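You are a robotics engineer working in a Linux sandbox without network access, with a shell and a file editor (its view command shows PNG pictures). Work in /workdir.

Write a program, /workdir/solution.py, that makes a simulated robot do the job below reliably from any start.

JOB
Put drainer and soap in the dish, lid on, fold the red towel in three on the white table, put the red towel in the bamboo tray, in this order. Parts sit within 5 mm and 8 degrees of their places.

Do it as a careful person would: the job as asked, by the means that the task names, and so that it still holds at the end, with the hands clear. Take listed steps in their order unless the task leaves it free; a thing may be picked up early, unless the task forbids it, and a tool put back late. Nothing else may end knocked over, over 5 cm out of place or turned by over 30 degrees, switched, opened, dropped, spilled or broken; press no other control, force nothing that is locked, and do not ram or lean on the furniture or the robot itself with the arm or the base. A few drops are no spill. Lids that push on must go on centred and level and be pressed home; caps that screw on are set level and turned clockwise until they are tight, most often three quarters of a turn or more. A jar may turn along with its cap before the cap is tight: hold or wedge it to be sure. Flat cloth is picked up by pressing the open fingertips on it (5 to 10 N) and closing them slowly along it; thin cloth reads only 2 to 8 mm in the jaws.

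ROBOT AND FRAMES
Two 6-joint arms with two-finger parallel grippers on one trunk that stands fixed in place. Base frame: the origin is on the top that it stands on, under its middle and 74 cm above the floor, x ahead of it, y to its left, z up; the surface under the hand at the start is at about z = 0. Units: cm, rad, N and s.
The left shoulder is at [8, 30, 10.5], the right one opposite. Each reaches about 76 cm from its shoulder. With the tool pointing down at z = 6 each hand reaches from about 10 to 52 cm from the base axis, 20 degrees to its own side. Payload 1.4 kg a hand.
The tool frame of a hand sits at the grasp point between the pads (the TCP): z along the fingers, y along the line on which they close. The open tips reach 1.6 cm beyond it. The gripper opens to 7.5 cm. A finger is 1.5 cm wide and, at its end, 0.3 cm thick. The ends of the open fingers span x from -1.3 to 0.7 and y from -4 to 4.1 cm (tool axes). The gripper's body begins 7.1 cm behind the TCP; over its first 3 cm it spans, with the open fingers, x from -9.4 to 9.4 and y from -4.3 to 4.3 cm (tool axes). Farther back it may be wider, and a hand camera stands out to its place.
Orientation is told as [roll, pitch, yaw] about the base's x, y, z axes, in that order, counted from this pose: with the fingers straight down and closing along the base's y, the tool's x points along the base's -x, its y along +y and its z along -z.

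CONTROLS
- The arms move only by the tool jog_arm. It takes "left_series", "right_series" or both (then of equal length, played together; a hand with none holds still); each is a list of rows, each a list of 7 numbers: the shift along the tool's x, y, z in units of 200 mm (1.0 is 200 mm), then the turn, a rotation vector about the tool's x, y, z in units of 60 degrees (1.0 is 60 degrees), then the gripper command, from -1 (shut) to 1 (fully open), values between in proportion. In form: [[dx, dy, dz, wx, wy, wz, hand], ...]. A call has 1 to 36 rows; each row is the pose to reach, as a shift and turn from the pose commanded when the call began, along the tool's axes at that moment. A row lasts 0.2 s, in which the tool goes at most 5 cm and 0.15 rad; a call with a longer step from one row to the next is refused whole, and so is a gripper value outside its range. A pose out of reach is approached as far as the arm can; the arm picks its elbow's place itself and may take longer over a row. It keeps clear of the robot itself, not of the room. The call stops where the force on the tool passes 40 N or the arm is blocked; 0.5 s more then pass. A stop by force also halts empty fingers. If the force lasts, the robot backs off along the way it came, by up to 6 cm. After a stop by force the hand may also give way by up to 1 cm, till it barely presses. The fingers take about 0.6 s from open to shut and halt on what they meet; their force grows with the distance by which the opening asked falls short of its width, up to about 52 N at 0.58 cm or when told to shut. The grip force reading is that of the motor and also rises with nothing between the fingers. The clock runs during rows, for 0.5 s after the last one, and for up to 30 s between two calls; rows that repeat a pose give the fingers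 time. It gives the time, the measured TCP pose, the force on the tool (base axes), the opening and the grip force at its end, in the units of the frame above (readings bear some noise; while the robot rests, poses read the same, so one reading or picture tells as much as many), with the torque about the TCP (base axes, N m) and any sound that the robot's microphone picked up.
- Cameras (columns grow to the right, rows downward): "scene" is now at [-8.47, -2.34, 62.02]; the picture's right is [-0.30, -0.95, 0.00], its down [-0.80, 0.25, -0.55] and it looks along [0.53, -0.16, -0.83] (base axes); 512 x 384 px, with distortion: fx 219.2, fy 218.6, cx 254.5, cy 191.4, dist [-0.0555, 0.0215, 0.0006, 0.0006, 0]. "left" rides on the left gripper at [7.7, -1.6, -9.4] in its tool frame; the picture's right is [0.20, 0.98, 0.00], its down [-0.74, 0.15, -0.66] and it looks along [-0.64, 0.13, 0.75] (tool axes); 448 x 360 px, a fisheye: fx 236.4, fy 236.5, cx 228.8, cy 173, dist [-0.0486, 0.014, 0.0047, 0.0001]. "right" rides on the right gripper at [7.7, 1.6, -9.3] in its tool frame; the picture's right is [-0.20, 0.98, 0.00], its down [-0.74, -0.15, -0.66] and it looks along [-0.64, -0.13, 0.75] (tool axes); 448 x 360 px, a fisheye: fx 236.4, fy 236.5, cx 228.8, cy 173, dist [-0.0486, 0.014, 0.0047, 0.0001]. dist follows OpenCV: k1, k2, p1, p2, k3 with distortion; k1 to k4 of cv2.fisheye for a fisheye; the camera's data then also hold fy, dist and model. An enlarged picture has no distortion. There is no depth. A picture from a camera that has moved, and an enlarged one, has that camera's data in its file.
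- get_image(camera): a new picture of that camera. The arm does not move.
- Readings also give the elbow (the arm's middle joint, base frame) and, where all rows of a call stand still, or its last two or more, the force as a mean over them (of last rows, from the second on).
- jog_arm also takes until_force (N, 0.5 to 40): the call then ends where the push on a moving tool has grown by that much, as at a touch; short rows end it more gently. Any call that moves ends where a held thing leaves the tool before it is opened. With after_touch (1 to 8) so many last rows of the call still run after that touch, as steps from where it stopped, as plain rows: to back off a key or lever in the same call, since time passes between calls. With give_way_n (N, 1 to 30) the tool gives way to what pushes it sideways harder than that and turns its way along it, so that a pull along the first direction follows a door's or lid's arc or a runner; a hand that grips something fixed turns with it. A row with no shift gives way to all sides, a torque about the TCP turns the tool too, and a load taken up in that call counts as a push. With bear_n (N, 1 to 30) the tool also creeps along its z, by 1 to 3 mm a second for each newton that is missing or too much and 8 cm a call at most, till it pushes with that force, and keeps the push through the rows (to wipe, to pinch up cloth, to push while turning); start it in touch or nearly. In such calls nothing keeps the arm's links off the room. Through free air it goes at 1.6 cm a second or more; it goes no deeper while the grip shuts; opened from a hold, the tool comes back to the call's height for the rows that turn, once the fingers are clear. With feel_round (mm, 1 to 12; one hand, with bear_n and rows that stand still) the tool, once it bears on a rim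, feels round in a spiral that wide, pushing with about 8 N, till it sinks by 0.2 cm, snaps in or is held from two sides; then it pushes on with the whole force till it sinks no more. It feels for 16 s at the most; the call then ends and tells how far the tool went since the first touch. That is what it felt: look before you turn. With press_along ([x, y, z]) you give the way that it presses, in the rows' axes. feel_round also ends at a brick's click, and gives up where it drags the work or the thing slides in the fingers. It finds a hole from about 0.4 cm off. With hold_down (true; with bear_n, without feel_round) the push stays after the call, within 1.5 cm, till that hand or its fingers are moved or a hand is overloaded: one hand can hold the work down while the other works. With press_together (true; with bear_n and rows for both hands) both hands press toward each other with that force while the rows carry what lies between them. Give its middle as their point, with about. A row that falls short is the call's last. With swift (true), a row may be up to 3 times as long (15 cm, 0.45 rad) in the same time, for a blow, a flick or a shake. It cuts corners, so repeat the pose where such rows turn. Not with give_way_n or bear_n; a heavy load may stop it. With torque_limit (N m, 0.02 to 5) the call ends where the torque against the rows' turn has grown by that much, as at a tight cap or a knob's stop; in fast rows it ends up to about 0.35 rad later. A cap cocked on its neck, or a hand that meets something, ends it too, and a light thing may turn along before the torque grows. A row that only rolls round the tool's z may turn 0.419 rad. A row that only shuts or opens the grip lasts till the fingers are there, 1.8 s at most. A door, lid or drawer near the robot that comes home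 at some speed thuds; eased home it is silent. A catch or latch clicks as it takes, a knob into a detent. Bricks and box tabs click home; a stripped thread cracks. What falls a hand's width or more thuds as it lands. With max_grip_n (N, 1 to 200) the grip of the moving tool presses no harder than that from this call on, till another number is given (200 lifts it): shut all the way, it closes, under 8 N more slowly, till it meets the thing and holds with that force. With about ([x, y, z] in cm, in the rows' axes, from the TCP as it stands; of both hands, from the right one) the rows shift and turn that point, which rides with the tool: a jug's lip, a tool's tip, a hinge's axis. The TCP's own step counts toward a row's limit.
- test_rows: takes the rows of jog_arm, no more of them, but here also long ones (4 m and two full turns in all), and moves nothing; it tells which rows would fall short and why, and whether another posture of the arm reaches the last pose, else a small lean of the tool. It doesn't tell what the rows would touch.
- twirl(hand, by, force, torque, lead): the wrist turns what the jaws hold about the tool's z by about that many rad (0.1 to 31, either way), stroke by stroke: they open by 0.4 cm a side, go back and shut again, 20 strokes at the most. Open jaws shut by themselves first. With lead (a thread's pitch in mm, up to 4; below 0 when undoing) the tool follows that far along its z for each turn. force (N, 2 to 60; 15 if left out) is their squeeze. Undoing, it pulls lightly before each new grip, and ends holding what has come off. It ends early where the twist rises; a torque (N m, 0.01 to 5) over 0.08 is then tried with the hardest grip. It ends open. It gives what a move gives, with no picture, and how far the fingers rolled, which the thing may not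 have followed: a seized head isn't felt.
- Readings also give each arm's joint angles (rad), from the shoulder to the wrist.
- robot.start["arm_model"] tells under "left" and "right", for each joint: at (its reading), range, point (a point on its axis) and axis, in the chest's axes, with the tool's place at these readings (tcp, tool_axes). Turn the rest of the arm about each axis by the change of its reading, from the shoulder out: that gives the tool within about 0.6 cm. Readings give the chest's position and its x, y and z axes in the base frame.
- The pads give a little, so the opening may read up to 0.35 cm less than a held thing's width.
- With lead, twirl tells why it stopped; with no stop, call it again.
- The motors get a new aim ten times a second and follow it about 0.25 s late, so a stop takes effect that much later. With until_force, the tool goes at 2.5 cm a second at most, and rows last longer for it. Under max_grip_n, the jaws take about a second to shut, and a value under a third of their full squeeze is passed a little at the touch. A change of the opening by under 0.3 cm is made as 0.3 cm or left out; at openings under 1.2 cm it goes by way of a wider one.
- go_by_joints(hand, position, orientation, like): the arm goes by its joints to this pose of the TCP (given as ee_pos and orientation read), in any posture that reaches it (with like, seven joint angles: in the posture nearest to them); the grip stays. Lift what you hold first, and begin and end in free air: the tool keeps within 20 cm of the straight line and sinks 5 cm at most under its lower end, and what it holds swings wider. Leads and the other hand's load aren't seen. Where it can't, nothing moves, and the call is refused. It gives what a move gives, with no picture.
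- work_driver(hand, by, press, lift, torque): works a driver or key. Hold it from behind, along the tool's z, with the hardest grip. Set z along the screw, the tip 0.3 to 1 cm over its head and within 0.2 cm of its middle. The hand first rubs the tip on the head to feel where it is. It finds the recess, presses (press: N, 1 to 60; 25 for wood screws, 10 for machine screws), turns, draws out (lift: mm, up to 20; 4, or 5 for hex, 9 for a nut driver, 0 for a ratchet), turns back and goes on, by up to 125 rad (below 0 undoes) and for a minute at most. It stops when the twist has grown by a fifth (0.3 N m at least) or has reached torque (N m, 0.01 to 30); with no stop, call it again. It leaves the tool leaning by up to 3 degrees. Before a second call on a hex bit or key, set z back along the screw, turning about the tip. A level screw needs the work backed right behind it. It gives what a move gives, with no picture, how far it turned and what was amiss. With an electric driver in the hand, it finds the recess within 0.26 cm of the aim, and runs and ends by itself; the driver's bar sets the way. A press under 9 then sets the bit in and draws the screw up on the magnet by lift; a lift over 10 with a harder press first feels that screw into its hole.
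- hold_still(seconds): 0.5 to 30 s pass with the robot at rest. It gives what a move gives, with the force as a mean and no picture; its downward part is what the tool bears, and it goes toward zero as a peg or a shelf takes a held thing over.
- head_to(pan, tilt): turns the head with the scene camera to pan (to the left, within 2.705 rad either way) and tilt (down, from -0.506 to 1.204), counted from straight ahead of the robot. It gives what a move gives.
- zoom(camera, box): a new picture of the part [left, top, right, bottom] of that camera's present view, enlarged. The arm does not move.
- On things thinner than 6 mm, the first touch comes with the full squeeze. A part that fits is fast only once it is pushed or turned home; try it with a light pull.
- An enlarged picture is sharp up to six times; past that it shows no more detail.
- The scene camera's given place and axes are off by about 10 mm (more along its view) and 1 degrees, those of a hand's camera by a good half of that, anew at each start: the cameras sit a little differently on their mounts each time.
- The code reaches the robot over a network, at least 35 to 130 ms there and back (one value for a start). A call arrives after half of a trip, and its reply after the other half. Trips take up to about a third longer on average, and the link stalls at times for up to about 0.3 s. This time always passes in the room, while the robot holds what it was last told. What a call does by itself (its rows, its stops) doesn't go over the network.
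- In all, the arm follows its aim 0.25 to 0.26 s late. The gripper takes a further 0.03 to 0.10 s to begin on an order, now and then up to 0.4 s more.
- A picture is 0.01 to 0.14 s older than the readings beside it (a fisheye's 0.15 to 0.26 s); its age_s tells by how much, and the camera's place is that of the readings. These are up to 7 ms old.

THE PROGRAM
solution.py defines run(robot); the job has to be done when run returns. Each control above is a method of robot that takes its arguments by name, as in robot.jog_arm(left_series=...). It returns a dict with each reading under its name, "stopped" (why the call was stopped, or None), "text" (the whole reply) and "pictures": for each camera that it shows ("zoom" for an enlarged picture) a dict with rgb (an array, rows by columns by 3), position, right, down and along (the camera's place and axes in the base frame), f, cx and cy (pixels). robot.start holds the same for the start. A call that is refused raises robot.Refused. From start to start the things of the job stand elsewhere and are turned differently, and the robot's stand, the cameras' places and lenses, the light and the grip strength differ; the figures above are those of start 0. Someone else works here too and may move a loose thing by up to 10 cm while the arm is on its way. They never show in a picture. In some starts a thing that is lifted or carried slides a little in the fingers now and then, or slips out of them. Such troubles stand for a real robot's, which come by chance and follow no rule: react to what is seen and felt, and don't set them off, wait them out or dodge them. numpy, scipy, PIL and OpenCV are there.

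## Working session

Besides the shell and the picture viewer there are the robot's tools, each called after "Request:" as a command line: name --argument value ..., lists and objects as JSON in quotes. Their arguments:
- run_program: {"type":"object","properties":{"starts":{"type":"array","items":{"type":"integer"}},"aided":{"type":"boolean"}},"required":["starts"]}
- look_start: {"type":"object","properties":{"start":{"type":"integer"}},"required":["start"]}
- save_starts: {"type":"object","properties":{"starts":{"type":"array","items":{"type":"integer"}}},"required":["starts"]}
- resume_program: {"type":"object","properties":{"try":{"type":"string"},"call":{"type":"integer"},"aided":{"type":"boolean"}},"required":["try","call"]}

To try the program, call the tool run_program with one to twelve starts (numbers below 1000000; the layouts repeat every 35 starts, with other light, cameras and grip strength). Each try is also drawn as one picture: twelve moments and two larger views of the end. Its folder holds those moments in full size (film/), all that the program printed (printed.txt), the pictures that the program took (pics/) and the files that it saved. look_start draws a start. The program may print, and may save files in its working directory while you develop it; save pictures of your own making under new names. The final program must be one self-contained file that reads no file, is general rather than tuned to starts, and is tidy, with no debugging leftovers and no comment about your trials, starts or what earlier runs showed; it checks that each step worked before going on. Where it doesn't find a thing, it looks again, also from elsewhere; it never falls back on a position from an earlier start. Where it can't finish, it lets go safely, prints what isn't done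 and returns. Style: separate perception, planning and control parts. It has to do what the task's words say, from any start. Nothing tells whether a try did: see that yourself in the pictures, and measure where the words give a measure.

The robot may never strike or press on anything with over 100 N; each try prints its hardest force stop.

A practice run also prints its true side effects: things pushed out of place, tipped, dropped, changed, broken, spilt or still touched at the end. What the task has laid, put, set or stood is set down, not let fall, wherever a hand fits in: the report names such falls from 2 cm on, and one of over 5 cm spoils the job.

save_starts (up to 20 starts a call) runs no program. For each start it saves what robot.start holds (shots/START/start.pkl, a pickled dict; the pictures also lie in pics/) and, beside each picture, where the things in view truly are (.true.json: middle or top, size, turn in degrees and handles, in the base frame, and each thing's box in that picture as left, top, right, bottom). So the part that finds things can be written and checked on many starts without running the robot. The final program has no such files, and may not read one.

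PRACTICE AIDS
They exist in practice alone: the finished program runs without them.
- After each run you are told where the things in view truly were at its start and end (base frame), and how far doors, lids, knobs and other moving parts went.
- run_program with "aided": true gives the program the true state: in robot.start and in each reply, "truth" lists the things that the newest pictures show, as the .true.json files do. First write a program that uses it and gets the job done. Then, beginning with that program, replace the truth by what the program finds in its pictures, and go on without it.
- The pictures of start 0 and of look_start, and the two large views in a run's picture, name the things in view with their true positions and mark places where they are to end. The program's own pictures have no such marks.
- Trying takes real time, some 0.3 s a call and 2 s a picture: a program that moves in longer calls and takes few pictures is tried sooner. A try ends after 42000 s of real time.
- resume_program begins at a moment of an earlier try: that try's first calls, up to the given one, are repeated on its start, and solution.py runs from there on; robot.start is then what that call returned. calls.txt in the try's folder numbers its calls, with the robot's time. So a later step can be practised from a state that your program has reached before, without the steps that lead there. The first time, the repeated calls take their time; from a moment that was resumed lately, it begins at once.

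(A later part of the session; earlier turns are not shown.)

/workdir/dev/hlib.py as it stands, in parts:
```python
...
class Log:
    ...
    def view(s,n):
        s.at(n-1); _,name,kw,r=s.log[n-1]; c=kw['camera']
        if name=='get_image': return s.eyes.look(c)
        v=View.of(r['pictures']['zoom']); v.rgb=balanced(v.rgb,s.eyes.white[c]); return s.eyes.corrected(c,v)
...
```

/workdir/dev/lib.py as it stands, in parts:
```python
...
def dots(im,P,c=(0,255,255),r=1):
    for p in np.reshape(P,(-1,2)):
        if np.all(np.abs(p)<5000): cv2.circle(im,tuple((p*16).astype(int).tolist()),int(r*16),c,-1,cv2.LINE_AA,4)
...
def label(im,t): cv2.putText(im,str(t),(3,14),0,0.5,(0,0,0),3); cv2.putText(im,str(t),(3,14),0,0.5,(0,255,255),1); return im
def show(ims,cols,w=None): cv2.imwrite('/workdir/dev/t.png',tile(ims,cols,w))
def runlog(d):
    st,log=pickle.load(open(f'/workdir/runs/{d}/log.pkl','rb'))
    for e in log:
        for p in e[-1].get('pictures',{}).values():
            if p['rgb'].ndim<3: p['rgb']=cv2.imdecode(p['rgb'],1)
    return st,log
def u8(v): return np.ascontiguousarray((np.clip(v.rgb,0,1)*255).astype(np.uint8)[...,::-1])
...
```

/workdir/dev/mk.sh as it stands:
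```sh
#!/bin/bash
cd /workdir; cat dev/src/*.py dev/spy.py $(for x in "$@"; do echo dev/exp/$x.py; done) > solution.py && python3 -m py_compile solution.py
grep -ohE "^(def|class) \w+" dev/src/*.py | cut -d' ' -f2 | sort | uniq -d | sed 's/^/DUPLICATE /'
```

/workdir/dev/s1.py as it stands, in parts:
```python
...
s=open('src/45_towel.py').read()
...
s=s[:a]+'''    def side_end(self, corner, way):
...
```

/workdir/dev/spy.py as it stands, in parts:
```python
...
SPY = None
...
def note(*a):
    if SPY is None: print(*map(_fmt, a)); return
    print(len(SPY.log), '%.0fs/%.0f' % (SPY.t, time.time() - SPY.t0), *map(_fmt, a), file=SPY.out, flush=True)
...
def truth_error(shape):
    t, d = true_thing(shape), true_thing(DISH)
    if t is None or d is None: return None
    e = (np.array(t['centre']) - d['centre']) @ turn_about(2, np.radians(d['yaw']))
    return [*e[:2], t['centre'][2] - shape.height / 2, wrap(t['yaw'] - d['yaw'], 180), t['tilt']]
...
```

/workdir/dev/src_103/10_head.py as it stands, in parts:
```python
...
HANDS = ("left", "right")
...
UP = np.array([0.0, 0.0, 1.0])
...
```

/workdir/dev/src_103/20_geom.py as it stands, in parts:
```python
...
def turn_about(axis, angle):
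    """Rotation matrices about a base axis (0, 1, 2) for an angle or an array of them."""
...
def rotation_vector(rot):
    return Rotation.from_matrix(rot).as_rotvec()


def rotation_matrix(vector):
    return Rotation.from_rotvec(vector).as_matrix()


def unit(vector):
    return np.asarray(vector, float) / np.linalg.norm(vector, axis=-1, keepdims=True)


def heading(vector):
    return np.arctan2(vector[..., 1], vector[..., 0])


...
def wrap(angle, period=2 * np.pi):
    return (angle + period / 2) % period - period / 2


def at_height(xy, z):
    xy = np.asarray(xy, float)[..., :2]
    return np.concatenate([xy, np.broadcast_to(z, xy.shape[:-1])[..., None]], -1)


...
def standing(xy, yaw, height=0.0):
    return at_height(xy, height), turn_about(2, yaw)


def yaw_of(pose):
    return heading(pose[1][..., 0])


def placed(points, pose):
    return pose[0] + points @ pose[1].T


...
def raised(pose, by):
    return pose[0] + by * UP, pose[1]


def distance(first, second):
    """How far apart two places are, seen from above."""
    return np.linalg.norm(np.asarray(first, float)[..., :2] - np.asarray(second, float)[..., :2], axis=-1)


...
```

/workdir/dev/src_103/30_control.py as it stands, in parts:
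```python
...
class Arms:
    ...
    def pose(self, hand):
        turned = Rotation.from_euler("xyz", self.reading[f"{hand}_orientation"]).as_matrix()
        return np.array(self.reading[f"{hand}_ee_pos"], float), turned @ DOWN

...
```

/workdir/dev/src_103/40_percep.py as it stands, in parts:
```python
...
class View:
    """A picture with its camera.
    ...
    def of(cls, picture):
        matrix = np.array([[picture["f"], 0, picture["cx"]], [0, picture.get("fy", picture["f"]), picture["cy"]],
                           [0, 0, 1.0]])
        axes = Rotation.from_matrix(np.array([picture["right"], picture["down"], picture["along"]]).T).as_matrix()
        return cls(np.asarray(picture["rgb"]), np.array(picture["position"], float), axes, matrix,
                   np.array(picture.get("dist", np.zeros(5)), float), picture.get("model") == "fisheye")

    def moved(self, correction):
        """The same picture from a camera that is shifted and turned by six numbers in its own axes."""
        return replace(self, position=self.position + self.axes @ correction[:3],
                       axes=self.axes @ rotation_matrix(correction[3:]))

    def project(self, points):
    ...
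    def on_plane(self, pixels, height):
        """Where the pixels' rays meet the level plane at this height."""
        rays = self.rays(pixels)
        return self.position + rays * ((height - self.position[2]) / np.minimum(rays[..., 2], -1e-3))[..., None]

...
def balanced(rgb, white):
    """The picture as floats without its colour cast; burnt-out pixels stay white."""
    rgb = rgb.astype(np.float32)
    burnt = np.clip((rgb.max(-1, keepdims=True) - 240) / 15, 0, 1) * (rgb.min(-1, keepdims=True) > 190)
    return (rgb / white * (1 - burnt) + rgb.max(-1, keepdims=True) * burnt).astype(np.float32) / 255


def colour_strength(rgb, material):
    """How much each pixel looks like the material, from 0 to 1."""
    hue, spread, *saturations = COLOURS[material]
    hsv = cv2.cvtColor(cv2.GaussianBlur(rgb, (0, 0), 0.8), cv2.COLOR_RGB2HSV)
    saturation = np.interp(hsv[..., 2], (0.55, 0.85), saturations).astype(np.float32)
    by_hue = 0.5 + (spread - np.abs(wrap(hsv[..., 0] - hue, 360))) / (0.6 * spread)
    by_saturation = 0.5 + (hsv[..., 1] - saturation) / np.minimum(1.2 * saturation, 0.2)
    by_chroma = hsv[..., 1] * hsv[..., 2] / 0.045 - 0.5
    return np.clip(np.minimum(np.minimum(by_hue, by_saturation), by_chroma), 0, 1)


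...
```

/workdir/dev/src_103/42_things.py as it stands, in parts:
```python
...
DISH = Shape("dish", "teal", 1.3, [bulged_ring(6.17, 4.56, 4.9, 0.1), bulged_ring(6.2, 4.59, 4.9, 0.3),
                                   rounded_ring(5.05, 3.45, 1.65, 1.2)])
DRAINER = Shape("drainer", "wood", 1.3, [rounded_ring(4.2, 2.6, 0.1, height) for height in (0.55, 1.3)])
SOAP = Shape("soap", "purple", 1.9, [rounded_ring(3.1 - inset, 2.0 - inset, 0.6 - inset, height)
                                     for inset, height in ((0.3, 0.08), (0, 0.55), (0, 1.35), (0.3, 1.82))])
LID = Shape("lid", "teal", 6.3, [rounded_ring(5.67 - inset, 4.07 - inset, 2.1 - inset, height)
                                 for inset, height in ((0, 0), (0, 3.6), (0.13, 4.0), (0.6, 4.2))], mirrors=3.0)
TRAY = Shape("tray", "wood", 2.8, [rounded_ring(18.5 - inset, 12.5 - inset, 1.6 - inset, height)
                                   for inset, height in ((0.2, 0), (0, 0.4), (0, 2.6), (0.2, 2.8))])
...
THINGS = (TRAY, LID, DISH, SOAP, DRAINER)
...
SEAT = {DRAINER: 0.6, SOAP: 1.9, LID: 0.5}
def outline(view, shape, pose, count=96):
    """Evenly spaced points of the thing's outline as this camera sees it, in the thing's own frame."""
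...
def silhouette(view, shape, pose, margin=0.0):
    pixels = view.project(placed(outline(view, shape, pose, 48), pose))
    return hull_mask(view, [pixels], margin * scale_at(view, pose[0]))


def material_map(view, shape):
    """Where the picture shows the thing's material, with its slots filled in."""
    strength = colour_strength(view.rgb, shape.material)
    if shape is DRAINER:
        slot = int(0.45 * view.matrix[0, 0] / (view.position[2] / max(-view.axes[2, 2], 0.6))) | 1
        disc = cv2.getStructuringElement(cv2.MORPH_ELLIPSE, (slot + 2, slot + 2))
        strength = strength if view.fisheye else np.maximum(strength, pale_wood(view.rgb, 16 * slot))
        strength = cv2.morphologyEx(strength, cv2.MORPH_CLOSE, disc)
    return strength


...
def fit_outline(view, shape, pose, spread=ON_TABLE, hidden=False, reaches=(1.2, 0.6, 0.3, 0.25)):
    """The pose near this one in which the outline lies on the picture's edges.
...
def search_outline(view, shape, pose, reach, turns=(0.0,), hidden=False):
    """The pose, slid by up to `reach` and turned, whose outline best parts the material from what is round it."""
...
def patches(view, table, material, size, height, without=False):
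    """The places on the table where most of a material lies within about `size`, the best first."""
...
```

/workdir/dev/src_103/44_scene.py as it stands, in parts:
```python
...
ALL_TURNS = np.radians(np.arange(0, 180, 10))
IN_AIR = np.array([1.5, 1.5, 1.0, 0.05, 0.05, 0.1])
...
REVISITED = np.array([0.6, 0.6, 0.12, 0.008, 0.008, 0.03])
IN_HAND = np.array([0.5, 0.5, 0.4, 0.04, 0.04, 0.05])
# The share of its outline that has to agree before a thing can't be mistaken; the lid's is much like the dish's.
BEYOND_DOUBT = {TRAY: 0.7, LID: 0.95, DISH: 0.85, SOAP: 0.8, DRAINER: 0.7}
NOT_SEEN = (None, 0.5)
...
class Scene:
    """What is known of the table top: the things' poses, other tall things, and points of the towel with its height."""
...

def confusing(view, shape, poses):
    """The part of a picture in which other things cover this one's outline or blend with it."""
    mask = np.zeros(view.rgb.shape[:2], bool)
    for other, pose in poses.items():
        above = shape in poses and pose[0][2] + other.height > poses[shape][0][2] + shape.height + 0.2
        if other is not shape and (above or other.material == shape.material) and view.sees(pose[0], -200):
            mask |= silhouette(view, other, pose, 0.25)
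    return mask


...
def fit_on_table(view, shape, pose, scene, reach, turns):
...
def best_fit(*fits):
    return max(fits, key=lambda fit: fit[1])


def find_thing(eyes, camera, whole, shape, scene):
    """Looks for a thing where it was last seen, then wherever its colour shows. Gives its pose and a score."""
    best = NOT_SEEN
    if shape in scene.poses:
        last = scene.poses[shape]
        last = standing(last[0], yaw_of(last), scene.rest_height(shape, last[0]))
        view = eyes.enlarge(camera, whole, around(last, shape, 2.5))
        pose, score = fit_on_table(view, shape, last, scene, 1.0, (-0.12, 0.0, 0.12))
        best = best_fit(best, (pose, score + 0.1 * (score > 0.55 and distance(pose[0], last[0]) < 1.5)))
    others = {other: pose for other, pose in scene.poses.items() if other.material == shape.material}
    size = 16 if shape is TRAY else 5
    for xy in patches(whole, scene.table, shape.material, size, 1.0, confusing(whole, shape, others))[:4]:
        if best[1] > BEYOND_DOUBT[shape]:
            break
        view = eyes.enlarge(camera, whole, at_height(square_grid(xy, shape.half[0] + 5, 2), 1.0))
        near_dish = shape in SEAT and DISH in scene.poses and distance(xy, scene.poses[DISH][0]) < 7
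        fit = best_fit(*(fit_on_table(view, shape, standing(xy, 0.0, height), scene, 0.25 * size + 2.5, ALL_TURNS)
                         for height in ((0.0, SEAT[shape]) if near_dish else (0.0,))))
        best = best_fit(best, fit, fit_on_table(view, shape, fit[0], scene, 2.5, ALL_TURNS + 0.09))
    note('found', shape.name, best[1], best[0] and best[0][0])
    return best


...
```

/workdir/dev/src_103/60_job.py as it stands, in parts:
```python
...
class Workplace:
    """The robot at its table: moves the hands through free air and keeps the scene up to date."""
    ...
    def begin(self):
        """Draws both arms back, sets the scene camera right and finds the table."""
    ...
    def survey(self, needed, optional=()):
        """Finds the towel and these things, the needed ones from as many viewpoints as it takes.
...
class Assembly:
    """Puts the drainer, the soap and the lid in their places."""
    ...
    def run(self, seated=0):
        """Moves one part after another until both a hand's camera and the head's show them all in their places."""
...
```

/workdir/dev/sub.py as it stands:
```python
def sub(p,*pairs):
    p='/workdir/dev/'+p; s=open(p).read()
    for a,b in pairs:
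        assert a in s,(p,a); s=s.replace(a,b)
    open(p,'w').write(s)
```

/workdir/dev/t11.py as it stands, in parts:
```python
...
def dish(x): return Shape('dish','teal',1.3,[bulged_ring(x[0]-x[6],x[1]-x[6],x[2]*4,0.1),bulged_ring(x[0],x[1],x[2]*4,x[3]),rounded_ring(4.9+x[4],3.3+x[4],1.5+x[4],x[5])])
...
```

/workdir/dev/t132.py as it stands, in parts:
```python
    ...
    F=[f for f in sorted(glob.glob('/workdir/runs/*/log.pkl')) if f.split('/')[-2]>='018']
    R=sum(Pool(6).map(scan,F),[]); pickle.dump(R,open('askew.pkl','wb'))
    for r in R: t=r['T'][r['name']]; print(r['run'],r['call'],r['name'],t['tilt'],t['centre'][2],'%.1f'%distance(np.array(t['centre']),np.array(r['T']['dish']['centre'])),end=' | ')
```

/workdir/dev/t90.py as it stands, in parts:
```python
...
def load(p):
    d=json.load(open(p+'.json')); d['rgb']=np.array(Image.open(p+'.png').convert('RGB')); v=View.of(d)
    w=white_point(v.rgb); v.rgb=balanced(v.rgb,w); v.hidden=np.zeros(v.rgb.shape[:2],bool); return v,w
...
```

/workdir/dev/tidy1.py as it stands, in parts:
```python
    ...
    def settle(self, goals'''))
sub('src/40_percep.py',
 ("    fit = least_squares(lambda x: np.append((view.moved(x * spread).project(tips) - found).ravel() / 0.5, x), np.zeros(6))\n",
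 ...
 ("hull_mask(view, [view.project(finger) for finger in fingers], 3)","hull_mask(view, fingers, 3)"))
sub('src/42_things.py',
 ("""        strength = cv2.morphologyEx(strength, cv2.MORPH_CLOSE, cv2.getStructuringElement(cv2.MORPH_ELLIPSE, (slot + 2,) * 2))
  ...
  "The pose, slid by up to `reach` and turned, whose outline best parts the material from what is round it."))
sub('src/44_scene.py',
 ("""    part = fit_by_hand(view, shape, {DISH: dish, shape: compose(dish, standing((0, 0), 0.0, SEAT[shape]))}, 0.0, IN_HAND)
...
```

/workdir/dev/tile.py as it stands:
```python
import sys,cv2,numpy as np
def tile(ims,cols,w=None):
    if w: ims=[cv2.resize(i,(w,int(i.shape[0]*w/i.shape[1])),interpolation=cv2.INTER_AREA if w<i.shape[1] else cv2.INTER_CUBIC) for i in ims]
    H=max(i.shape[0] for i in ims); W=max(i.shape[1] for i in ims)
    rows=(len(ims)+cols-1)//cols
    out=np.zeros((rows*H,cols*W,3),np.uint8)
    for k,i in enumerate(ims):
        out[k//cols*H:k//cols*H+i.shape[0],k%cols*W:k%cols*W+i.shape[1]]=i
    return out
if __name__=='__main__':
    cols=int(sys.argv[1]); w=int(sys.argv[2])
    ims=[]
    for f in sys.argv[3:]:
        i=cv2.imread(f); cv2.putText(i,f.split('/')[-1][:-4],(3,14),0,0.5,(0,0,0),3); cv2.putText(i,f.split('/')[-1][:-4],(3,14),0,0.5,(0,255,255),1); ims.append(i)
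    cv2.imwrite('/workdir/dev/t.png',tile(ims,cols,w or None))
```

```bash
cd /workdir/dev && cat > t133.py <<'E'
# flat and askew fits on close-ups of tilted parts
from lib import *
import time
SH={'drainer':DRAINER,'soap':SOAP,'lid':LID,'dish':DISH}
def fit_leaning(view, shape, pose, scene):
    """The fit of a part that leans on the dish, given as the level pose under its middle."""
    hidden, fits = confusing(view, shape, {**scene.poses, shape: raised(pose, DISH.height)}), []
    axis = np.cross(unit(at_height(scene.poses[DISH][0] - pose[0], 0.0)), UP)
    for lean in (0.14, 0.3):
        rots = [rotation_matrix(lean * axis) @ turn_about(2, turn) for turn in ALL_TURNS]
        start, _ = best_fit(*(search_outline(view, shape, (at_height(pose[0], lean * shape.half[0]), rot), 2.5, hidden=hidden) for rot in rots))
        fit, agrees, visible = fit_outline(view, shape, start, LEANING, hidden, (0.9, 0.5, 0.3, 0.25))
        fits.append((fit, agrees * min(visible / 0.4, 1)))
    return best_fit(*fits)
LEANING = np.array([1.5, 1.5, 0.3, 0.1, 0.1, 0.15])
ims=[]
for r in pickle.load(open('askew.pkl','rb')):
    shape=SH[r['name']]; t=r['T'][r['name']]
    if t['tilt']>60: continue
    v=View.of(r['pic']); v.rgb=balanced(v.rgb,r['white']); v=v.moved(r['corr']); v=replace(v,hidden=np.zeros(v.rgb.shape[:2],bool))
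    poses={SH[k]:standing(np.array(x['centre'][:2]),np.radians(x['yaw']),x['centre'][2]-SH[k].height/2) for k,x in r['T'].items() if x and SH[k] is not shape}
    sc=Scene(standing(np.array(t['centre'][:2]),0),poses); xy=v.on_plane(v.project(np.array(t['centre'])),1.0)[:2]
    near=distance(xy,poses[DISH][0])<7; t0=time.time()
    fit=best_fit(*(fit_on_table(v,shape,standing(xy,0.0,h),sc,3.75,ALL_TURNS) for h in ((0.0,SEAT[shape]) if near else (0.0,))))
    fit=best_fit(fit,fit_on_table(v,shape,fit[0],sc,2.5,ALL_TURNS+0.09)); t1=time.time()
    f2=fit_leaning(v,shape,standing(xy,0.0),sc)
    def err(p): e=placed(shape.height/2*UP,p)-t['centre']; return '%.1f dz %.1f yaw %3.0f'%(np.linalg.norm(e[:2]),e[2],wrap(np.degrees(heading(p[1][:,0]))-t['yaw'],180))
    print(r['run'][:3],r['run'][9:],r['call'],r['name'][:4],t['tilt'],'| %.2f'%fit[1],err(fit[0]),'| %.2f'%f2[1],err(f2[0]),'tilt %.0f'%np.degrees(np.arccos(f2[0][1][2,2])))
    im=u8(v)
    for p,c in ((fit[0],(0,0,255)),(f2[0],(0,255,0))): dots(im,v.project(placed(outline(v,shape,p),p)),c,1.5)
    ims.append(label(cv2.resize(im,(224,168),interpolation=cv2.INTER_AREA),f"{r['run'][9:]} {r['call']} {r['name'][:2]} {fit[1]:.2f} {f2[1]:.2f}"))
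print(t1-t0,time.time()-t1); show(ims,8)
E
time python3 t133.py
```

```text
020 33 95 lid 4 | 0.82 0.6 dz -0.4 yaw   5 | 0.41 1.6 dz -0.1 yaw -90 tilt 6
020 33 110 lid 10 | 0.60 0.9 dz -0.5 yaw   7 | 0.39 1.3 dz -0.3 yaw  84 tilt 8
020 33 184 soap 8 | 0.88 0.7 dz -0.3 yaw   0 | 0.90 0.5 dz -0.1 yaw   4 tilt 18
021 0 126 lid 4 | 0.83 0.4 dz -0.4 yaw  -5 | 1.00 0.5 dz -0.1 yaw  -0 tilt 6
022 195 33 drai 6 | 0.85 0.1 dz -0.2 yaw   1 | 0.96 0.7 dz 0.6 yaw  -0 tilt 7
022 58 94 drai 5 | 0.77 1.0 dz -0.3 yaw  -2 | 0.92 1.0 dz -0.2 yaw   0 tilt 5
022 58 150 drai 5 | 0.76 1.0 dz -0.3 yaw  -3 | 0.91 1.0 dz -0.2 yaw  -0 tilt 5
022 58 208 drai 5 | 0.75 1.0 dz -0.3 yaw  -3 | 0.93 1.0 dz -0.2 yaw  -1 tilt 5
022 58 264 drai 5 | 0.76 1.0 dz -0.3 yaw  -2 | 0.92 1.1 dz -0.2 yaw   0 tilt 5
022 58 316 drai 5 | 0.75 1.0 dz -0.3 yaw  -2 | 0.94 1.1 dz -0.2 yaw   0 tilt 5
023 39 35 drai 11 | 0.70 0.7 dz -0.7 yaw  -3 | 0.91 0.5 dz -0.3 yaw  -1 tilt 12
023 64 65 drai 15 | 0.54 0.5 dz -0.7 yaw  -7 | 0.91 0.5 dz -0.2 yaw  -1 tilt 16
024 50 381 soap 22 | 0.00 3.9 dz -1.8 yaw  62 | 0.00 2.7 dz -1.4 yaw  62 tilt 8
024 50 381 lid 22 | 0.73 1.8 dz -1.2 yaw  -0 | 0.73 1.6 dz -0.9 yaw   0 tilt 2
030 103 103 lid 7 | 0.80 0.8 dz -0.7 yaw   4 | 0.57 2.0 dz 0.3 yaw -69 tilt 19
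030 103 205 lid 8 | 0.77 0.7 dz -0.7 yaw   5 | 0.98 0.3 dz -0.5 yaw   2 tilt 5
030 103 276 lid 8 | 0.77 0.8 dz -0.7 yaw   4 | 0.96 0.4 dz -0.5 yaw   2 tilt 5
030 103 353 lid 4 | 1.00 0.2 dz -0.3 yaw   3 | 1.00 0.1 dz -0.0 yaw   1 tilt 3
030 103 374 soap 8 | 0.82 0.3 dz -0.2 yaw  -0 | 1.00 0.2 dz 0.2 yaw   1 tilt 8
031 103 106 lid 4 | 1.00 0.1 dz -0.4 yaw   3 | 0.71 2.1 dz -0.2 yaw -88 tilt 2
031 140 72 drai 8 | 0.97 0.5 dz -0.3 yaw   0 | 0.94 0.5 dz -0.1 yaw   0 tilt 9
031 140 141 soap 20 | 0.62 0.8 dz -0.6 yaw  -0 | 1.00 0.4 dz 0.1 yaw  -0 tilt 18
031 140 278 lid 29 | 0.63 2.3 dz -1.0 yaw   4 | 0.65 1.8 dz -0.8 yaw   8 tilt 6
031 140 301 lid 29 | 0.76 2.1 dz -1.5 yaw  86 | 0.78 2.8 dz -0.8 yaw   2 tilt 7
031 140 332 soap 25 | 0.79 1.8 dz -1.1 yaw   7 | 0.95 1.3 dz -0.7 yaw   0 tilt 12
031 140 329 lid 20 | 0.57 1.8 dz -1.2 yaw  -3 | 0.57 0.9 dz -0.2 yaw  -2 tilt 8
031 140 360 soap 22 | 0.81 1.5 dz -0.9 yaw   3 | 0.91 0.9 dz -0.4 yaw  -0 tilt 8
031 140 368 lid 16 | 0.65 2.0 dz -1.0 yaw  -2 | 0.65 0.7 dz -0.1 yaw  -1 tilt 9
031 140 479 soap 22 | 0.83 1.5 dz -0.8 yaw   2 | 0.93 0.6 dz 0.1 yaw  -1 tilt 17
031 141 38 drai 12 | 0.77 0.8 dz -0.9 yaw   2 | 0.98 0.7 dz -0.3 yaw  -0 tilt 11
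031 142 115 lid 20 | 0.83 0.9 dz -1.7 yaw   7 | 0.91 0.3 dz -0.2 yaw   0 tilt 22
031 143 69 soap 7 | 0.88 0.3 dz -0.2 yaw  -1 | 1.00 0.3 dz 0.2 yaw   0 tilt 7
031 144 58 drai 11 | 0.49 0.8 dz -0.9 yaw  -6 | 0.93 0.6 dz -0.6 yaw   0 tilt 12
031 145 129 drai 19 | 0.51 0.3 dz -0.9 yaw  -0 | 0.91 0.2 dz 0.1 yaw  -0 tilt 20
031 145 489 drai 15 | 0.50 0.4 dz -0.7 yaw  -1 | 0.92 0.3 dz -0.1 yaw  -0 tilt 15
031 146 32 drai 8 | 0.69 0.7 dz -0.4 yaw  -0 | 0.91 0.8 dz -0.4 yaw   0 tilt 8
031 146 143 soap 12 | 0.79 1.2 dz -0.7 yaw   4 | 1.00 0.7 dz -0.2 yaw   1 tilt 10
031 147 122 soap 18 | 0.41 1.5 dz -0.9 yaw  10 | 0.99 0.3 dz -0.2 yaw  -0 tilt 18
031 68 145 lid 4 | 0.91 1.9 dz -1.1 yaw  -1 | 0.93 1.6 dz -0.8 yaw  -1 tilt 4
031 68 158 lid 10 | 0.62 2.2 dz -0.5 yaw  -4 | 1.00 0.9 dz -0.1 yaw   1 tilt 9
031 68 409 lid 4 | 0.91 0.9 dz -0.4 yaw   2 | 1.00 0.6 dz -0.1 yaw   1 tilt 3
032 81 481 lid 10 | 0.67 0.6 dz -0.4 yaw -10 | 1.00 0.4 dz -0.1 yaw   0 tilt 10
032 81 554 lid 10 | 0.70 0.9 dz -0.6 yaw  -8 | 1.00 0.6 dz 0.4 yaw   1 tilt 11
042 423 33 drai 9 | 0.65 0.6 dz -0.8 yaw   5 | 0.92 0.5 dz -0.3 yaw  -0 tilt 10
049 1009 130 lid 10 | 0.64 0.6 dz -0.9 yaw  -9 | 1.00 0.2 dz -0.1 yaw   1 tilt 10
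050 1017 126 lid 14 | 0.78 0.9 dz -0.8 yaw   2 | 0.98 0.3 dz 0.6 yaw  -5 tilt 23
104 663 96 lid 8 | 0.80 1.5 dz -0.7 yaw   4 | 1.00 1.4 dz -0.4 yaw   2 tilt 7
104 663 235 lid 8 | 0.77 1.5 dz -0.6 yaw   4 | 1.00 0.5 dz 0.6 yaw   1 tilt 7
105 665 12 drai 14 | 0.45 0.4 dz -1.1 yaw   8 | 0.92 0.4 dz -0.7 yaw   0 tilt 15
105 665 325 drai 10 | 0.55 0.1 dz -0.8 yaw   5 | 0.91 0.1 dz -0.4 yaw  -0 tilt 11
105 665 353 drai 4 | 0.55 0.2 dz -0.3 yaw   1 | 0.93 0.4 dz 0.0 yaw  -1 tilt 6
0.2120957374572754 1.0201544761657715
real	0m38.600s
user	0m38.823s
sys	0m0.740s
```

```bash
cd /workdir/dev && ls ../runs/105_start665/*.jpg | xargs -n1 basename | awk -F_ '$1>300 && $1<395' | tr '\n' ' '; python3 - <<'E'
from lib import *
F=[f for f in sorted(glob.glob('/workdir/runs/105_start665/*.jpg')) if 300<int(os.path.basename(f)[:3])<380]
st,log=runlog('105_start665')
ims=[label(cv2.resize(cv2.imread(f),(448,360)),os.path.basename(f)) for f in F]
for k in (46,325,353):
    p=log[k-1][-1]['pictures']['zoom']; ims.append(label(cv2.resize(np.ascontiguousarray(p['rgb'][...,::-1]),(448,360)),k))
show(ims,4)
E
awk '$1>=309 && $1<=377' ../runs/105_start665/out.txt | grep -v found | cut -c1-140
```

```text
311_drainer.jpg 340_drainer.jpg 369_drainer.jpg 371_drainer.jpg 393_drainer.jpg 309 362s/517 seat error drainer [5.48,1.24,-0.54] None [4.72,-4.33,1.15,-37.00,14]
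309 362s/517 nudge drainer right 0.00 [6.13,-5.14,0.0]
311 366s/521 fit drainer 0.95 0.88 [0.39,0.33,0.8] [4.31,15.57,-6.45]
314 373s/531 nudged [9.16,-6.31,-1.25] [-10.30,2.50,-2.60]
338 393s/564 seat error drainer [8.8,-0.06,-0.46] None [4.57,-7.04,0.75,-30.00,10]
338 393s/565 nudge drainer right 0.00 [2.5,-4.33,0.0]
340 398s/570 fit drainer 0.95 0.90 [-0.74,0.1,0.6] [3.28,11.54,-3.15]
343 404s/578 nudged [4.18,-5.39,-1.24] [-7.60,2.80,-1.20]
367 423s/614 seat error drainer [9.27,-0.95,-0.48] None [4.17,-8.26,0.25,-28.00,4]
367 423s/614 plan drainer right 0.00 5.20 True
369 427s/618 fit drainer 0.98 0.97 [-0.23,-0.04,0.18] [-0.5,5.99,0.6]
371 428s/620 fit drainer 1.00 0.98 [-0.17,0.16,0.26] [0.58,1.61,0.04]
372 429s/622 at grip [0.56,-0.03,0.66] 1
373 430s/623 at grip [0.43,-0.03,0.46] 1
374 431s/624 at grip [0.43,0.01,0.43] 1
375 433s/626 width 5.13 22.80
376 435s/631 ! jog_arm stopped in row 3 (right hand): the held thing left the tool; the commanded pose is now the measured one 
377 435s/631 width 0.75 0.10
377 435s/631 failed the drainer has slipped
```

View /workdir/dev/t.png

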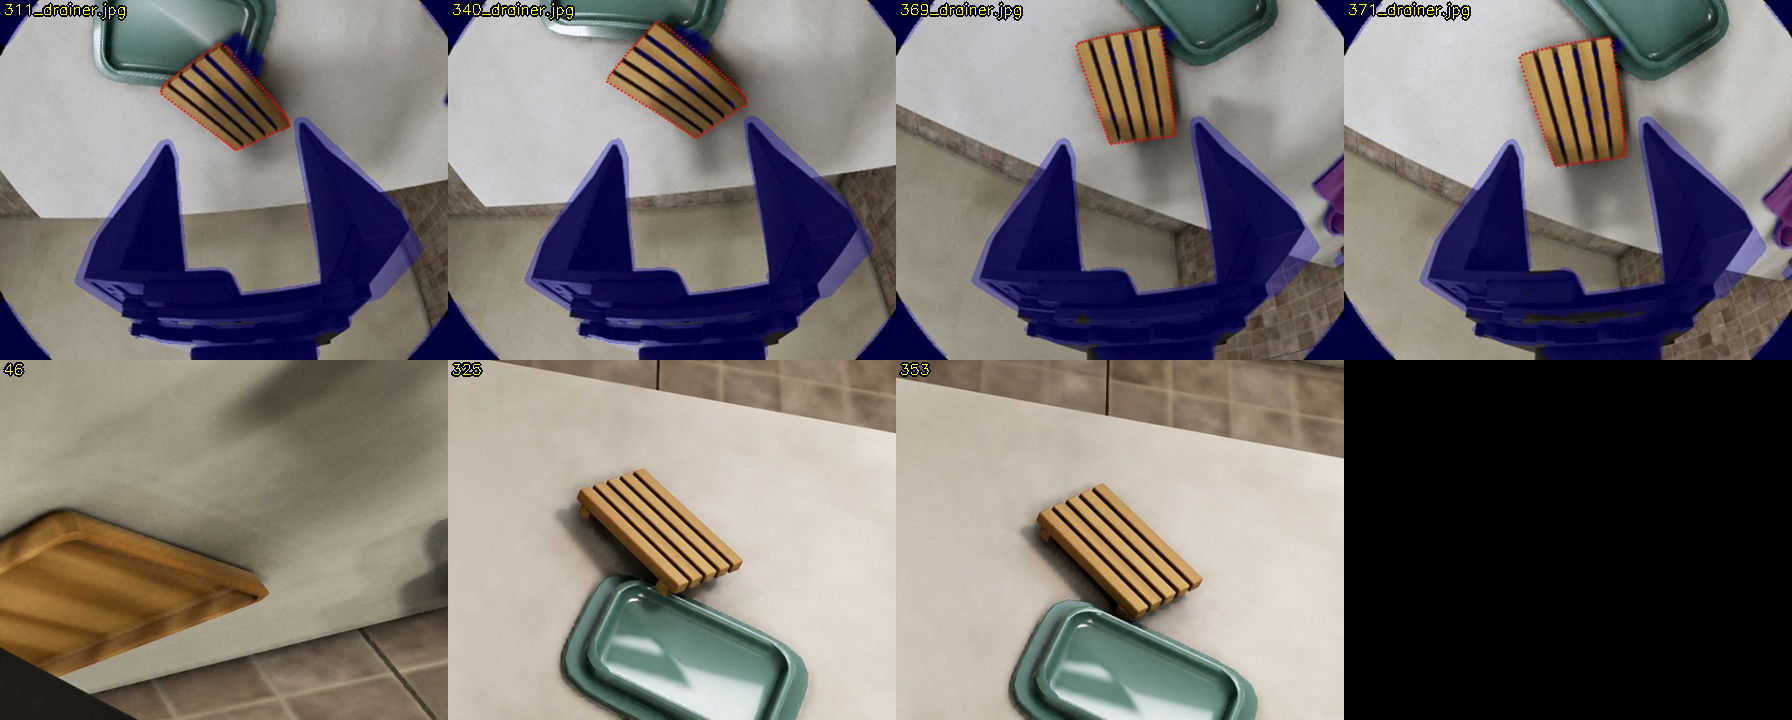

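```bash
cd /workdir/dev && python3 - <<'E'
from sub import sub
sub('src/44_scene.py',
('''IN_HAND = np.array([0.5, 0.5, 0.4, 0.04, 0.04, 0.05])
''','''IN_HAND = np.array([0.5, 0.5, 0.4, 0.04, 0.04, 0.05])
PROPPED = np.array([1.5, 1.5, 0.3, 0.1, 0.1, 0.15])
'''),
('''def confusing(view, shape, poses):''','''def confusing(view, shape, poses, margin=0.25):'''),
('''mask |= silhouette(view, other, pose, 0.25)''','''mask |= silhouette(view, other, pose, margin)'''),
('''def find_thing(eyes,''','''def fit_propped(view, shape, xy, scene):
    """Like `fit_on_table`, for a part with one side up on the dish. The pose is a level one with the same middle."""
    hidden, fits = confusing(view, shape, {**scene.poses, shape: standing(xy, 0.0, DISH.height)}), []
    axis = np.cross(at_height(unit(scene.poses[DISH][0][:2] - xy), 0.0), UP)
    for lean in (0.14, 0.3):
        starts = [(at_height(xy, lean * shape.half[0]), rotation_matrix(lean * axis) @ turn_about(2, turn))
                  for turn in ALL_TURNS]
        pose, _ = best_fit(*(search_outline(view, shape, start, 2.5, hidden=hidden) for start in starts))
        pose, agrees, visible = fit_outline(view, shape, pose, PROPPED, hidden, (0.9, 0.5, 0.3, 0.25))
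        middle = placed(shape.height / 2 * UP, pose)
        fits.append((standing(middle, yaw_of(pose), middle[2] - shape.height / 2), agrees * min(visible / 0.4, 1)))
    return best_fit(*fits)


def find_thing(eyes,'''),
('''    size = 16 if shape is TRAY else 5
    for xy in patches(whole, scene.table, shape.material, size, 1.0, confusing(whole, shape, others))[:4]:
''','''    size, taken = 16 if shape is TRAY else 5, confusing(whole, shape, others, 5.0 if camera in HANDS else 0.25)
    for xy in patches(whole, scene.table, shape.material, size, 1.0, taken)[:4]:
'''),
('''        near_dish = shape in SEAT and DISH in scene.poses and distance(xy, scene.poses[DISH][0]) < 7
''','''        from_dish = distance(xy, scene.poses[DISH][0]) if shape in SEAT and DISH in scene.poses else np.inf
'''),
('''if near_dish else (0.0,))))
        best = best_fit(best, fit, fit_on_table(view, shape, fit[0], scene, 2.5, ALL_TURNS + 0.09))
''','''if from_dish < 7 else (0.0,))))
        best = best_fit(best, fit, fit_on_table(view, shape, fit[0], scene, 2.5, ALL_TURNS + 0.09))
        if best[1] <= BEYOND_DOUBT[shape] and 2.5 < from_dish < 12:
            best = best_fit(best, fit_propped(view, shape, xy, scene))
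'''))
sub('src/40_percep.py',
('def colour_strength(rgb, material):','def colour_strength(rgb, material, least_chroma=0.045):'),
('hsv[..., 1] * hsv[..., 2] / 0.045 - 0.5','hsv[..., 1] * hsv[..., 2] / least_chroma - 0.5'))
sub('src/42_things.py',
('''    """Where the picture shows the thing's material, with its slots filled in."""
''','''    """Where the picture shows the thing's material, with its slots filled in; the lid's glaze may look dull."""
    if shape is LID:
        return colour_strength(view.rgb, shape.material, least_chroma=0.022)
'''))
E
grep -n "def yaw_of" -A3 src/*.py; grep -n "def standing" -A3 src/*.py
cat > t134.py <<'E'
# open-loop replay with the old lid map; each lid fit is also made with the new one
from lib import *
import lib
new_map=lib.material_map
def old_map(view,shape): return colour_strength(view.rgb,shape.material) if shape is LID else new_map(view,shape)
class Over(Exception): pass
class Replay:
    class Refused(Exception): pass
    def __init__(s,d): s.start,s.log=runlog(d); s.k=0
    def __getattr__(s,name):
        def g(**kw):
            if s.k>=len(s.log) or s.log[s.k][1]!=name or s.log[s.k][2].get('camera')!=kw.get('camera'): raise Over
            s.k+=1; return s.log[s.k-1][-1]
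        return g
_fit=lib.fit_outline
def both(view,shape,pose,*a,**k):
    lib.material_map=old_map; o=_fit(view,shape,pose,*a,**k)
    if shape is LID and view.fisheye:
        lib.material_map=new_map; n=_fit(view,shape,pose,*a,**k); lib.material_map=old_map
        print(R.k,'old %.2f'%o[1],o[0][0]-pose[0],'new %.2f'%n[1],n[0][0]-pose[0],np.degrees(rotation_vector(n[0][1]@pose[1].T)))
    return o
lib.fit_outline=both; lib.material_map=old_map
for d in sys.argv[1:]:
    R=Replay(d)
    try: place=Workplace(R); place.begin(); place.survey((TRAY, DISH, LID, SOAP, DRAINER)); Assembly(place).run()
    except Over: print('diverged',R.k)
E
time python3 t134.py 104_start663
```

```text
src/20_geom.py:91:def yaw_of(pose):
src/20_geom.py-92-    return heading(pose[1][..., 0])
src/20_geom.py-93-
src/20_geom.py-94-
src/20_geom.py:87:def standing(xy, yaw, height=0.0):
src/20_geom.py-88-    return at_height(xy, height), turn_about(2, yaw)
src/20_geom.py-89-
src/20_geom.py-90-
diverged 13
real	0m3.379s
user	0m3.467s
sys	0m0.121s
```

```bash
cd /workdir/dev && cat > exp/p6.py <<'E'
FITS = []
_fit_by_hand = fit_by_hand
def fit_by_hand(view, shape, poses, reach, spread=IN_AIR, sure=0.5):
    if shape.material == 'teal':
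        FITS.append(dict(call=len(SPY.log), view={k: v for k, v in vars(view).items() if k not in ('rgb', 'hidden')}, hidden=np.packbits(view.hidden), shape=shape.name, poses={s.name: p for s, p in poses.items()}, reach=reach, spread=spread))
    return _fit_by_hand(view, shape, poses, reach, spread, sure)
@guarded
def run(robot):
    try:
        place = Workplace(robot); place.begin(); place.survey(THINGS); Assembly(place).run()
        note('DONE', [truth_error(s) for s in Assembly.ORDER])
    finally: pickle.dump(FITS, open('fits.pkl', 'wb'))
E
bash mk.sh p6
```

```text
(no output)
```

Request:
run_program --starts '[663,1328,1363,1398,1433,1468]' --aided true

```text
start 663: the program ran to its end; ended at 146 s after 146 calls; force stops 0; side effects: none; picture: runs/106_start663/film.png
truly, at the start (base frame, cm): teal soap dish middle [55.4, -7.5, 0.7], turned -146.0 degrees; slatted soap drainer middle [49.3, 6.4, 0.7], turned -156.0 degrees; purple soap bar middle [34.1, -0.1, 1.0], turned 1.0 degrees; teal china lid middle [21.4, -14.1, 3.2], turned 85.0 degrees; red towel middle [32.0, 22.3, 2.0], its own corners [[42.1, 32.2, 0.3], [27.3, 27.1, 0.3], [22.2, 22.8, 3.0], [41.5, 12.7, 0.3]], 26% lying open; white table top [27.1, 20.7, 0.0], turned 101.0 degrees; bamboo tray inside top [21.7, 58.9, 0.6], turned 95.0 degrees; succulent middle [11.2, -44.6, 5.3], turned 101.0 degrees; bamboo tray middle [21.7, 58.9, 1.4], turned 95.0 degrees
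truly, at the end (base frame, cm): teal soap dish middle [55.1, -7.1, 0.7], turned -146.0 degrees; slatted soap drainer middle [55.0, -7.2, 1.3], turned -147.0 degrees; purple soap bar middle [55.3, -7.0, 2.9], turned 32.0 degrees; teal china lid middle [55.2, -7.0, 3.7], turned 35.0 degrees; red towel middle [32.0, 22.3, 2.0], its own corners [[42.1, 32.2, 0.3], [27.3, 27.1, 0.3], [22.2, 22.8, 3.0], [41.5, 12.7, 0.3]], 26% lying open; white table top [27.1, 20.7, 0.0], turned 101.0 degrees; bamboo tray inside top [21.7, 58.9, 0.6], turned 95.0 degrees

start 1328: the program ran to its end; ended at 109 s after 132 calls; force stops 0; side effects: none; picture: runs/106_start1328/film.png
truly, at the start (base frame, cm): teal soap dish middle [55.4, -7.5, 0.7], turned -146.0 degrees; slatted soap drainer middle [49.3, 6.4, 0.7], turned -156.0 degrees; purple soap bar middle [34.1, -0.1, 1.0], turned 1.0 degrees; teal china lid middle [21.4, -14.1, 3.2], turned 85.0 degrees; red towel middle [32.0, 22.3, 2.0], its own corners [[42.1, 32.2, 0.3], [27.3, 27.1, 0.3], [22.2, 22.8, 3.0], [41.5, 12.7, 0.3]], 26% lying open; white table top [27.1, 20.7, 0.0], turned 101.0 degrees; bamboo tray inside top [21.7, 58.9, 0.6], turned 95.0 degrees; succulent middle [11.2, -44.6, 5.3], turned 101.0 degrees; bamboo tray middle [21.7, 58.9, 1.4], turned 95.0 degrees
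truly, at the end (base frame, cm): teal soap dish middle [55.2, -7.1, 0.7], turned -144.0 degrees; slatted soap drainer middle [55.3, -7.1, 1.3], turned -145.0 degrees; purple soap bar middle [55.4, -7.0, 2.9], turned 35.0 degrees; teal china lid middle [55.3, -6.9, 3.7], turned 36.0 degrees; red towel middle [32.0, 22.3, 2.0], its own corners [[42.1, 32.2, 0.3], [27.3, 27.1, 0.3], [22.2, 22.8, 3.0], [41.5, 12.7, 0.3]], 26% lying open; white table top [27.1, 20.7, 0.0], turned 101.0 degrees; bamboo tray inside top [21.7, 58.9, 0.6], turned 95.0 degrees

start 1363: the program ran to its end; ended at 222 s after 232 calls; force stops 0; side effects: none; picture: runs/106_start1363/film.png
truly, at the start (base frame, cm): teal soap dish middle [55.4, -7.5, 0.7], turned -146.0 degrees; slatted soap drainer middle [49.3, 6.4, 0.7], turned -156.0 degrees; purple soap bar middle [34.1, -0.1, 1.0], turned 1.0 degrees; teal china lid middle [21.4, -14.1, 3.2], turned 85.0 degrees; red towel middle [32.0, 22.3, 2.0], its own corners [[42.1, 32.2, 0.3], [27.3, 27.1, 0.3], [22.2, 22.8, 3.0], [41.5, 12.7, 0.3]], 26% lying open; white table top [27.1, 20.7, 0.0], turned 101.0 degrees; bamboo tray inside top [21.7, 58.9, 0.6], turned 95.0 degrees; succulent middle [11.2, -44.6, 5.3], turned 101.0 degrees; bamboo tray middle [21.7, 58.9, 1.4], turned 95.0 degrees
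truly, at the end (base frame, cm): teal soap dish middle [55.0, -6.8, 0.7], turned -145.0 degrees; slatted soap drainer middle [55.1, -6.6, 1.3], turned -145.0 degrees; purple soap bar middle [55.3, -6.6, 2.9], turned 35.0 degrees; teal china lid middle [55.1, -6.6, 3.7], turned 35.0 degrees; red towel middle [32.0, 22.3, 2.0], its own corners [[42.1, 32.2, 0.3], [27.3, 27.1, 0.3], [22.2, 22.8, 3.0], [41.5, 12.7, 0.3]], 26% lying open; white table top [27.1, 20.7, 0.0], turned 101.0 degrees; bamboo tray inside top [21.7, 58.9, 0.6], turned 95.0 degrees

start 1398: the program ran to its end; ended at 95 s after 110 calls; force stops 0; side effects: none; picture: runs/106_start1398/film.png
truly, at the start (base frame, cm): teal soap dish middle [55.4, -7.5, 0.7], turned -146.0 degrees; slatted soap drainer middle [49.3, 6.4, 0.7], turned -156.0 degrees; purple soap bar middle [34.1, -0.1, 1.0], turned 1.0 degrees; teal china lid middle [21.4, -14.1, 3.2], turned 85.0 degrees; red towel middle [32.0, 22.3, 2.0], its own corners [[42.1, 32.2, 0.3], [27.3, 27.1, 0.3], [22.2, 22.8, 3.0], [41.5, 12.7, 0.3]], 26% lying open; white table top [27.1, 20.7, 0.0], turned 101.0 degrees; bamboo tray inside top [21.7, 58.9, 0.6], turned 95.0 degrees; succulent middle [11.2, -44.6, 5.3], turned 101.0 degrees; bamboo tray middle [21.7, 58.9, 1.4], turned 95.0 degrees
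truly, at the end (base frame, cm): teal soap dish middle [55.2, -7.0, 0.7], turned -146.0 degrees; slatted soap drainer middle [55.2, -7.1, 1.3], turned -146.0 degrees; purple soap bar middle [55.4, -6.9, 2.9], turned 33.0 degrees; teal china lid middle [55.3, -6.9, 3.7], turned 33.0 degrees; red towel middle [32.0, 22.3, 2.0], its own corners [[42.1, 32.2, 0.3], [27.3, 27.1, 0.3], [22.2, 22.8, 3.0], [41.5, 12.7, 0.3]], 26% lying open; white table top [27.1, 20.7, 0.0], turned 101.0 degrees; bamboo tray inside top [21.7, 58.9, 0.6], turned 95.0 degrees

start 1433: the program ran to its end; ended at 104 s after 124 calls; force stops 0; side effects: none; picture: runs/106_start1433/film.png
truly, at the start (base frame, cm): teal soap dish middle [55.4, -7.5, 0.7], turned -146.0 degrees; slatted soap drainer middle [49.3, 6.4, 0.7], turned -156.0 degrees; purple soap bar middle [34.1, -0.1, 1.0], turned 1.0 degrees; teal china lid middle [21.4, -14.1, 3.2], turned 85.0 degrees; red towel middle [32.0, 22.3, 2.0], its own corners [[42.1, 32.2, 0.3], [27.3, 27.1, 0.3], [22.2, 22.8, 3.0], [41.5, 12.7, 0.3]], 26% lying open; white table top [27.1, 20.7, 0.0], turned 101.0 degrees; bamboo tray inside top [21.7, 58.9, 0.6], turned 95.0 degrees; succulent middle [11.2, -44.6, 5.3], turned 101.0 degrees; bamboo tray middle [21.7, 58.9, 1.4], turned 95.0 degrees
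truly, at the end (base frame, cm): teal soap dish middle [54.8, -7.0, 0.7], turned -146.0 degrees; slatted soap drainer middle [55.0, -7.0, 1.3], turned -146.0 degrees; purple soap bar middle [55.1, -7.0, 2.9], turned 33.0 degrees; teal china lid middle [54.9, -6.8, 3.7], turned 34.0 degrees; red towel middle [32.0, 22.3, 2.0], its own corners [[42.1, 32.2, 0.3], [27.3, 27.1, 0.3], [22.2, 22.8, 3.0], [41.5, 12.7, 0.3]], 26% lying open; white table top [27.1, 20.7, 0.0], turned 101.0 degrees; bamboo tray inside top [21.7, 58.9, 0.6], turned 95.0 degrees

start 1468: the program ran to its end; ended at 111 s after 143 calls; force stops 0; side effects: none; picture: runs/106_start1468/film.png
truly, at the start (base frame, cm): teal soap dish middle [55.4, -7.5, 0.7], turned -146.0 degrees; slatted soap drainer middle [49.3, 6.4, 0.7], turned -156.0 degrees; purple soap bar middle [34.1, -0.1, 1.0], turned 1.0 degrees; teal china lid middle [21.4, -14.1, 3.2], turned 85.0 degrees; red towel middle [32.0, 22.3, 2.0], its own corners [[42.1, 32.2, 0.3], [27.3, 27.1, 0.3], [22.2, 22.8, 3.0], [41.5, 12.7, 0.3]], 26% lying open; white table top [27.1, 20.7, 0.0], turned 101.0 degrees; bamboo tray inside top [21.7, 58.9, 0.6], turned 95.0 degrees; succulent middle [11.2, -44.6, 5.3], turned 101.0 degrees; bamboo tray middle [21.7, 58.9, 1.4], turned 95.0 degrees
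truly, at the end (base frame, cm): teal soap dish middle [55.2, -7.5, 0.7], turned -146.0 degrees; slatted soap drainer middle [55.3, -7.5, 1.3], turned -147.0 degrees; purple soap bar middle [55.2, -7.4, 2.9], turned 34.0 degrees; teal china lid middle [55.7, -7.1, 4.1], turned 34.0 degrees; red towel middle [32.0, 22.3, 2.0], its own corners [[42.1, 32.2, 0.3], [27.3, 27.1, 0.3], [22.2, 22.8, 3.0], [41.5, 12.7, 0.3]], 26% lying open; white table top [27.1, 20.7, 0.0], turned 101.0 degrees; bamboo tray inside top [21.7, 58.9, 0.6], turned 95.0 degrees
```

```bash
cd /workdir/runs; for d in 106_*; do echo $d; grep "failed\|FAILED\|CRASH\|plan lid\|SITS lid\|nudge\|!\|Failed\|DONE" $d/out.txt | cut -c1-120; done
```

```text
106_start1328
77 59s/151 plan lid right 0.60 2.00 True
82 67s/168 failed the lid is not where it should be
91 70s/181 plan lid right 0.60 2.00 True
128 106s/270 SITS lid [0.11,0.01,0.29] 0.22 true [-0.20,-0.10,0.55,0.00,0]
132 109s/276 DONE [[-0.08,0.06,0.65,-1.00,0],[-0.22,0.04,1.95,-1.00,0],[-0.20,-0.10,0.55,0.00,0]]
106_start1363
80 67s/161 plan lid right 0.60 2.00 True
111 100s/247 SITS lid [0.11,0.38,0.45] 1.06 true [-0.20,-0.11,0.55,0.00,0]
115 103s/263 plan lid right 0.60 2.00 False
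146 143s/345 nudge soap right 0.40 [-7.52,-2.74,0.0]
151 155s/368 nudged [-8.63,-3.17,-0.32] [5.20,2.70,8.20]
199 190s/453 plan lid right 0.60 2.00 True
228 219s/520 SITS lid [0.05,0.19,0.46] 1.63 true [-0.20,-0.11,0.55,0.00,0]
232 222s/528 DONE [[-0.20,-0.11,0.65,0.00,0],[-0.36,0.01,1.95,0.00,0],[-0.20,-0.11,0.55,0.00,0]]
106_start1398
81 64s/162 plan lid right 0.60 2.00 True
106 92s/233 SITS lid [0.05,0.39,0.38] 0.51 true [-0.14,-0.03,0.55,-1.00,0]
110 95s/240 DONE [[0.06,0.08,0.65,0.00,0],[-0.22,0.03,1.95,-1.00,0],[-0.14,-0.03,0.55,-1.00,0]]
106_start1433
89 68s/179 plan lid right 0.60 2.00 True
120 100s/265 SITS lid [0.23,0.36,0.39] 0.36 true [-0.19,-0.11,0.55,0.00,0]
124 104s/271 DONE [[-0.17,0.11,0.65,0.00,0],[-0.25,0.17,1.95,-1.00,0],[-0.19,-0.11,0.55,0.00,0]]
106_start1468
60 47s/113 failed the soap is not where it should be
96 71s/178 plan lid right 0.60 2.00 True
139 108s/275 SITS lid [0.06,0.18,0.46] 2.83 true [-0.64,-0.05,0.95,0.00,4]
143 111s/282 DONE [[-0.08,0.06,0.65,-1.00,0],[-0.06,-0.08,1.95,0.00,0],[-0.64,-0.05,0.95,0.00,4]]
106_start663
21 21s/50 ! jog_arm stopped in row 7 (right hand): the held thing left the tool; the commanded pose is now the measured 
21 21s/50 failed carrying the drainer was cut short
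111 107s/266 plan lid right 0.60 2.00 True
142 142s/351 SITS lid [0.12,0.42,0.26] 0.77 true [-0.14,-0.03,0.55,1.00,0]
146 145s/358 DONE [[0.14,0.03,0.65,-1.00,0],[-0.22,0.03,1.95,-2.00,0],[-0.14,-0.03,0.55,1.00,0]]
```

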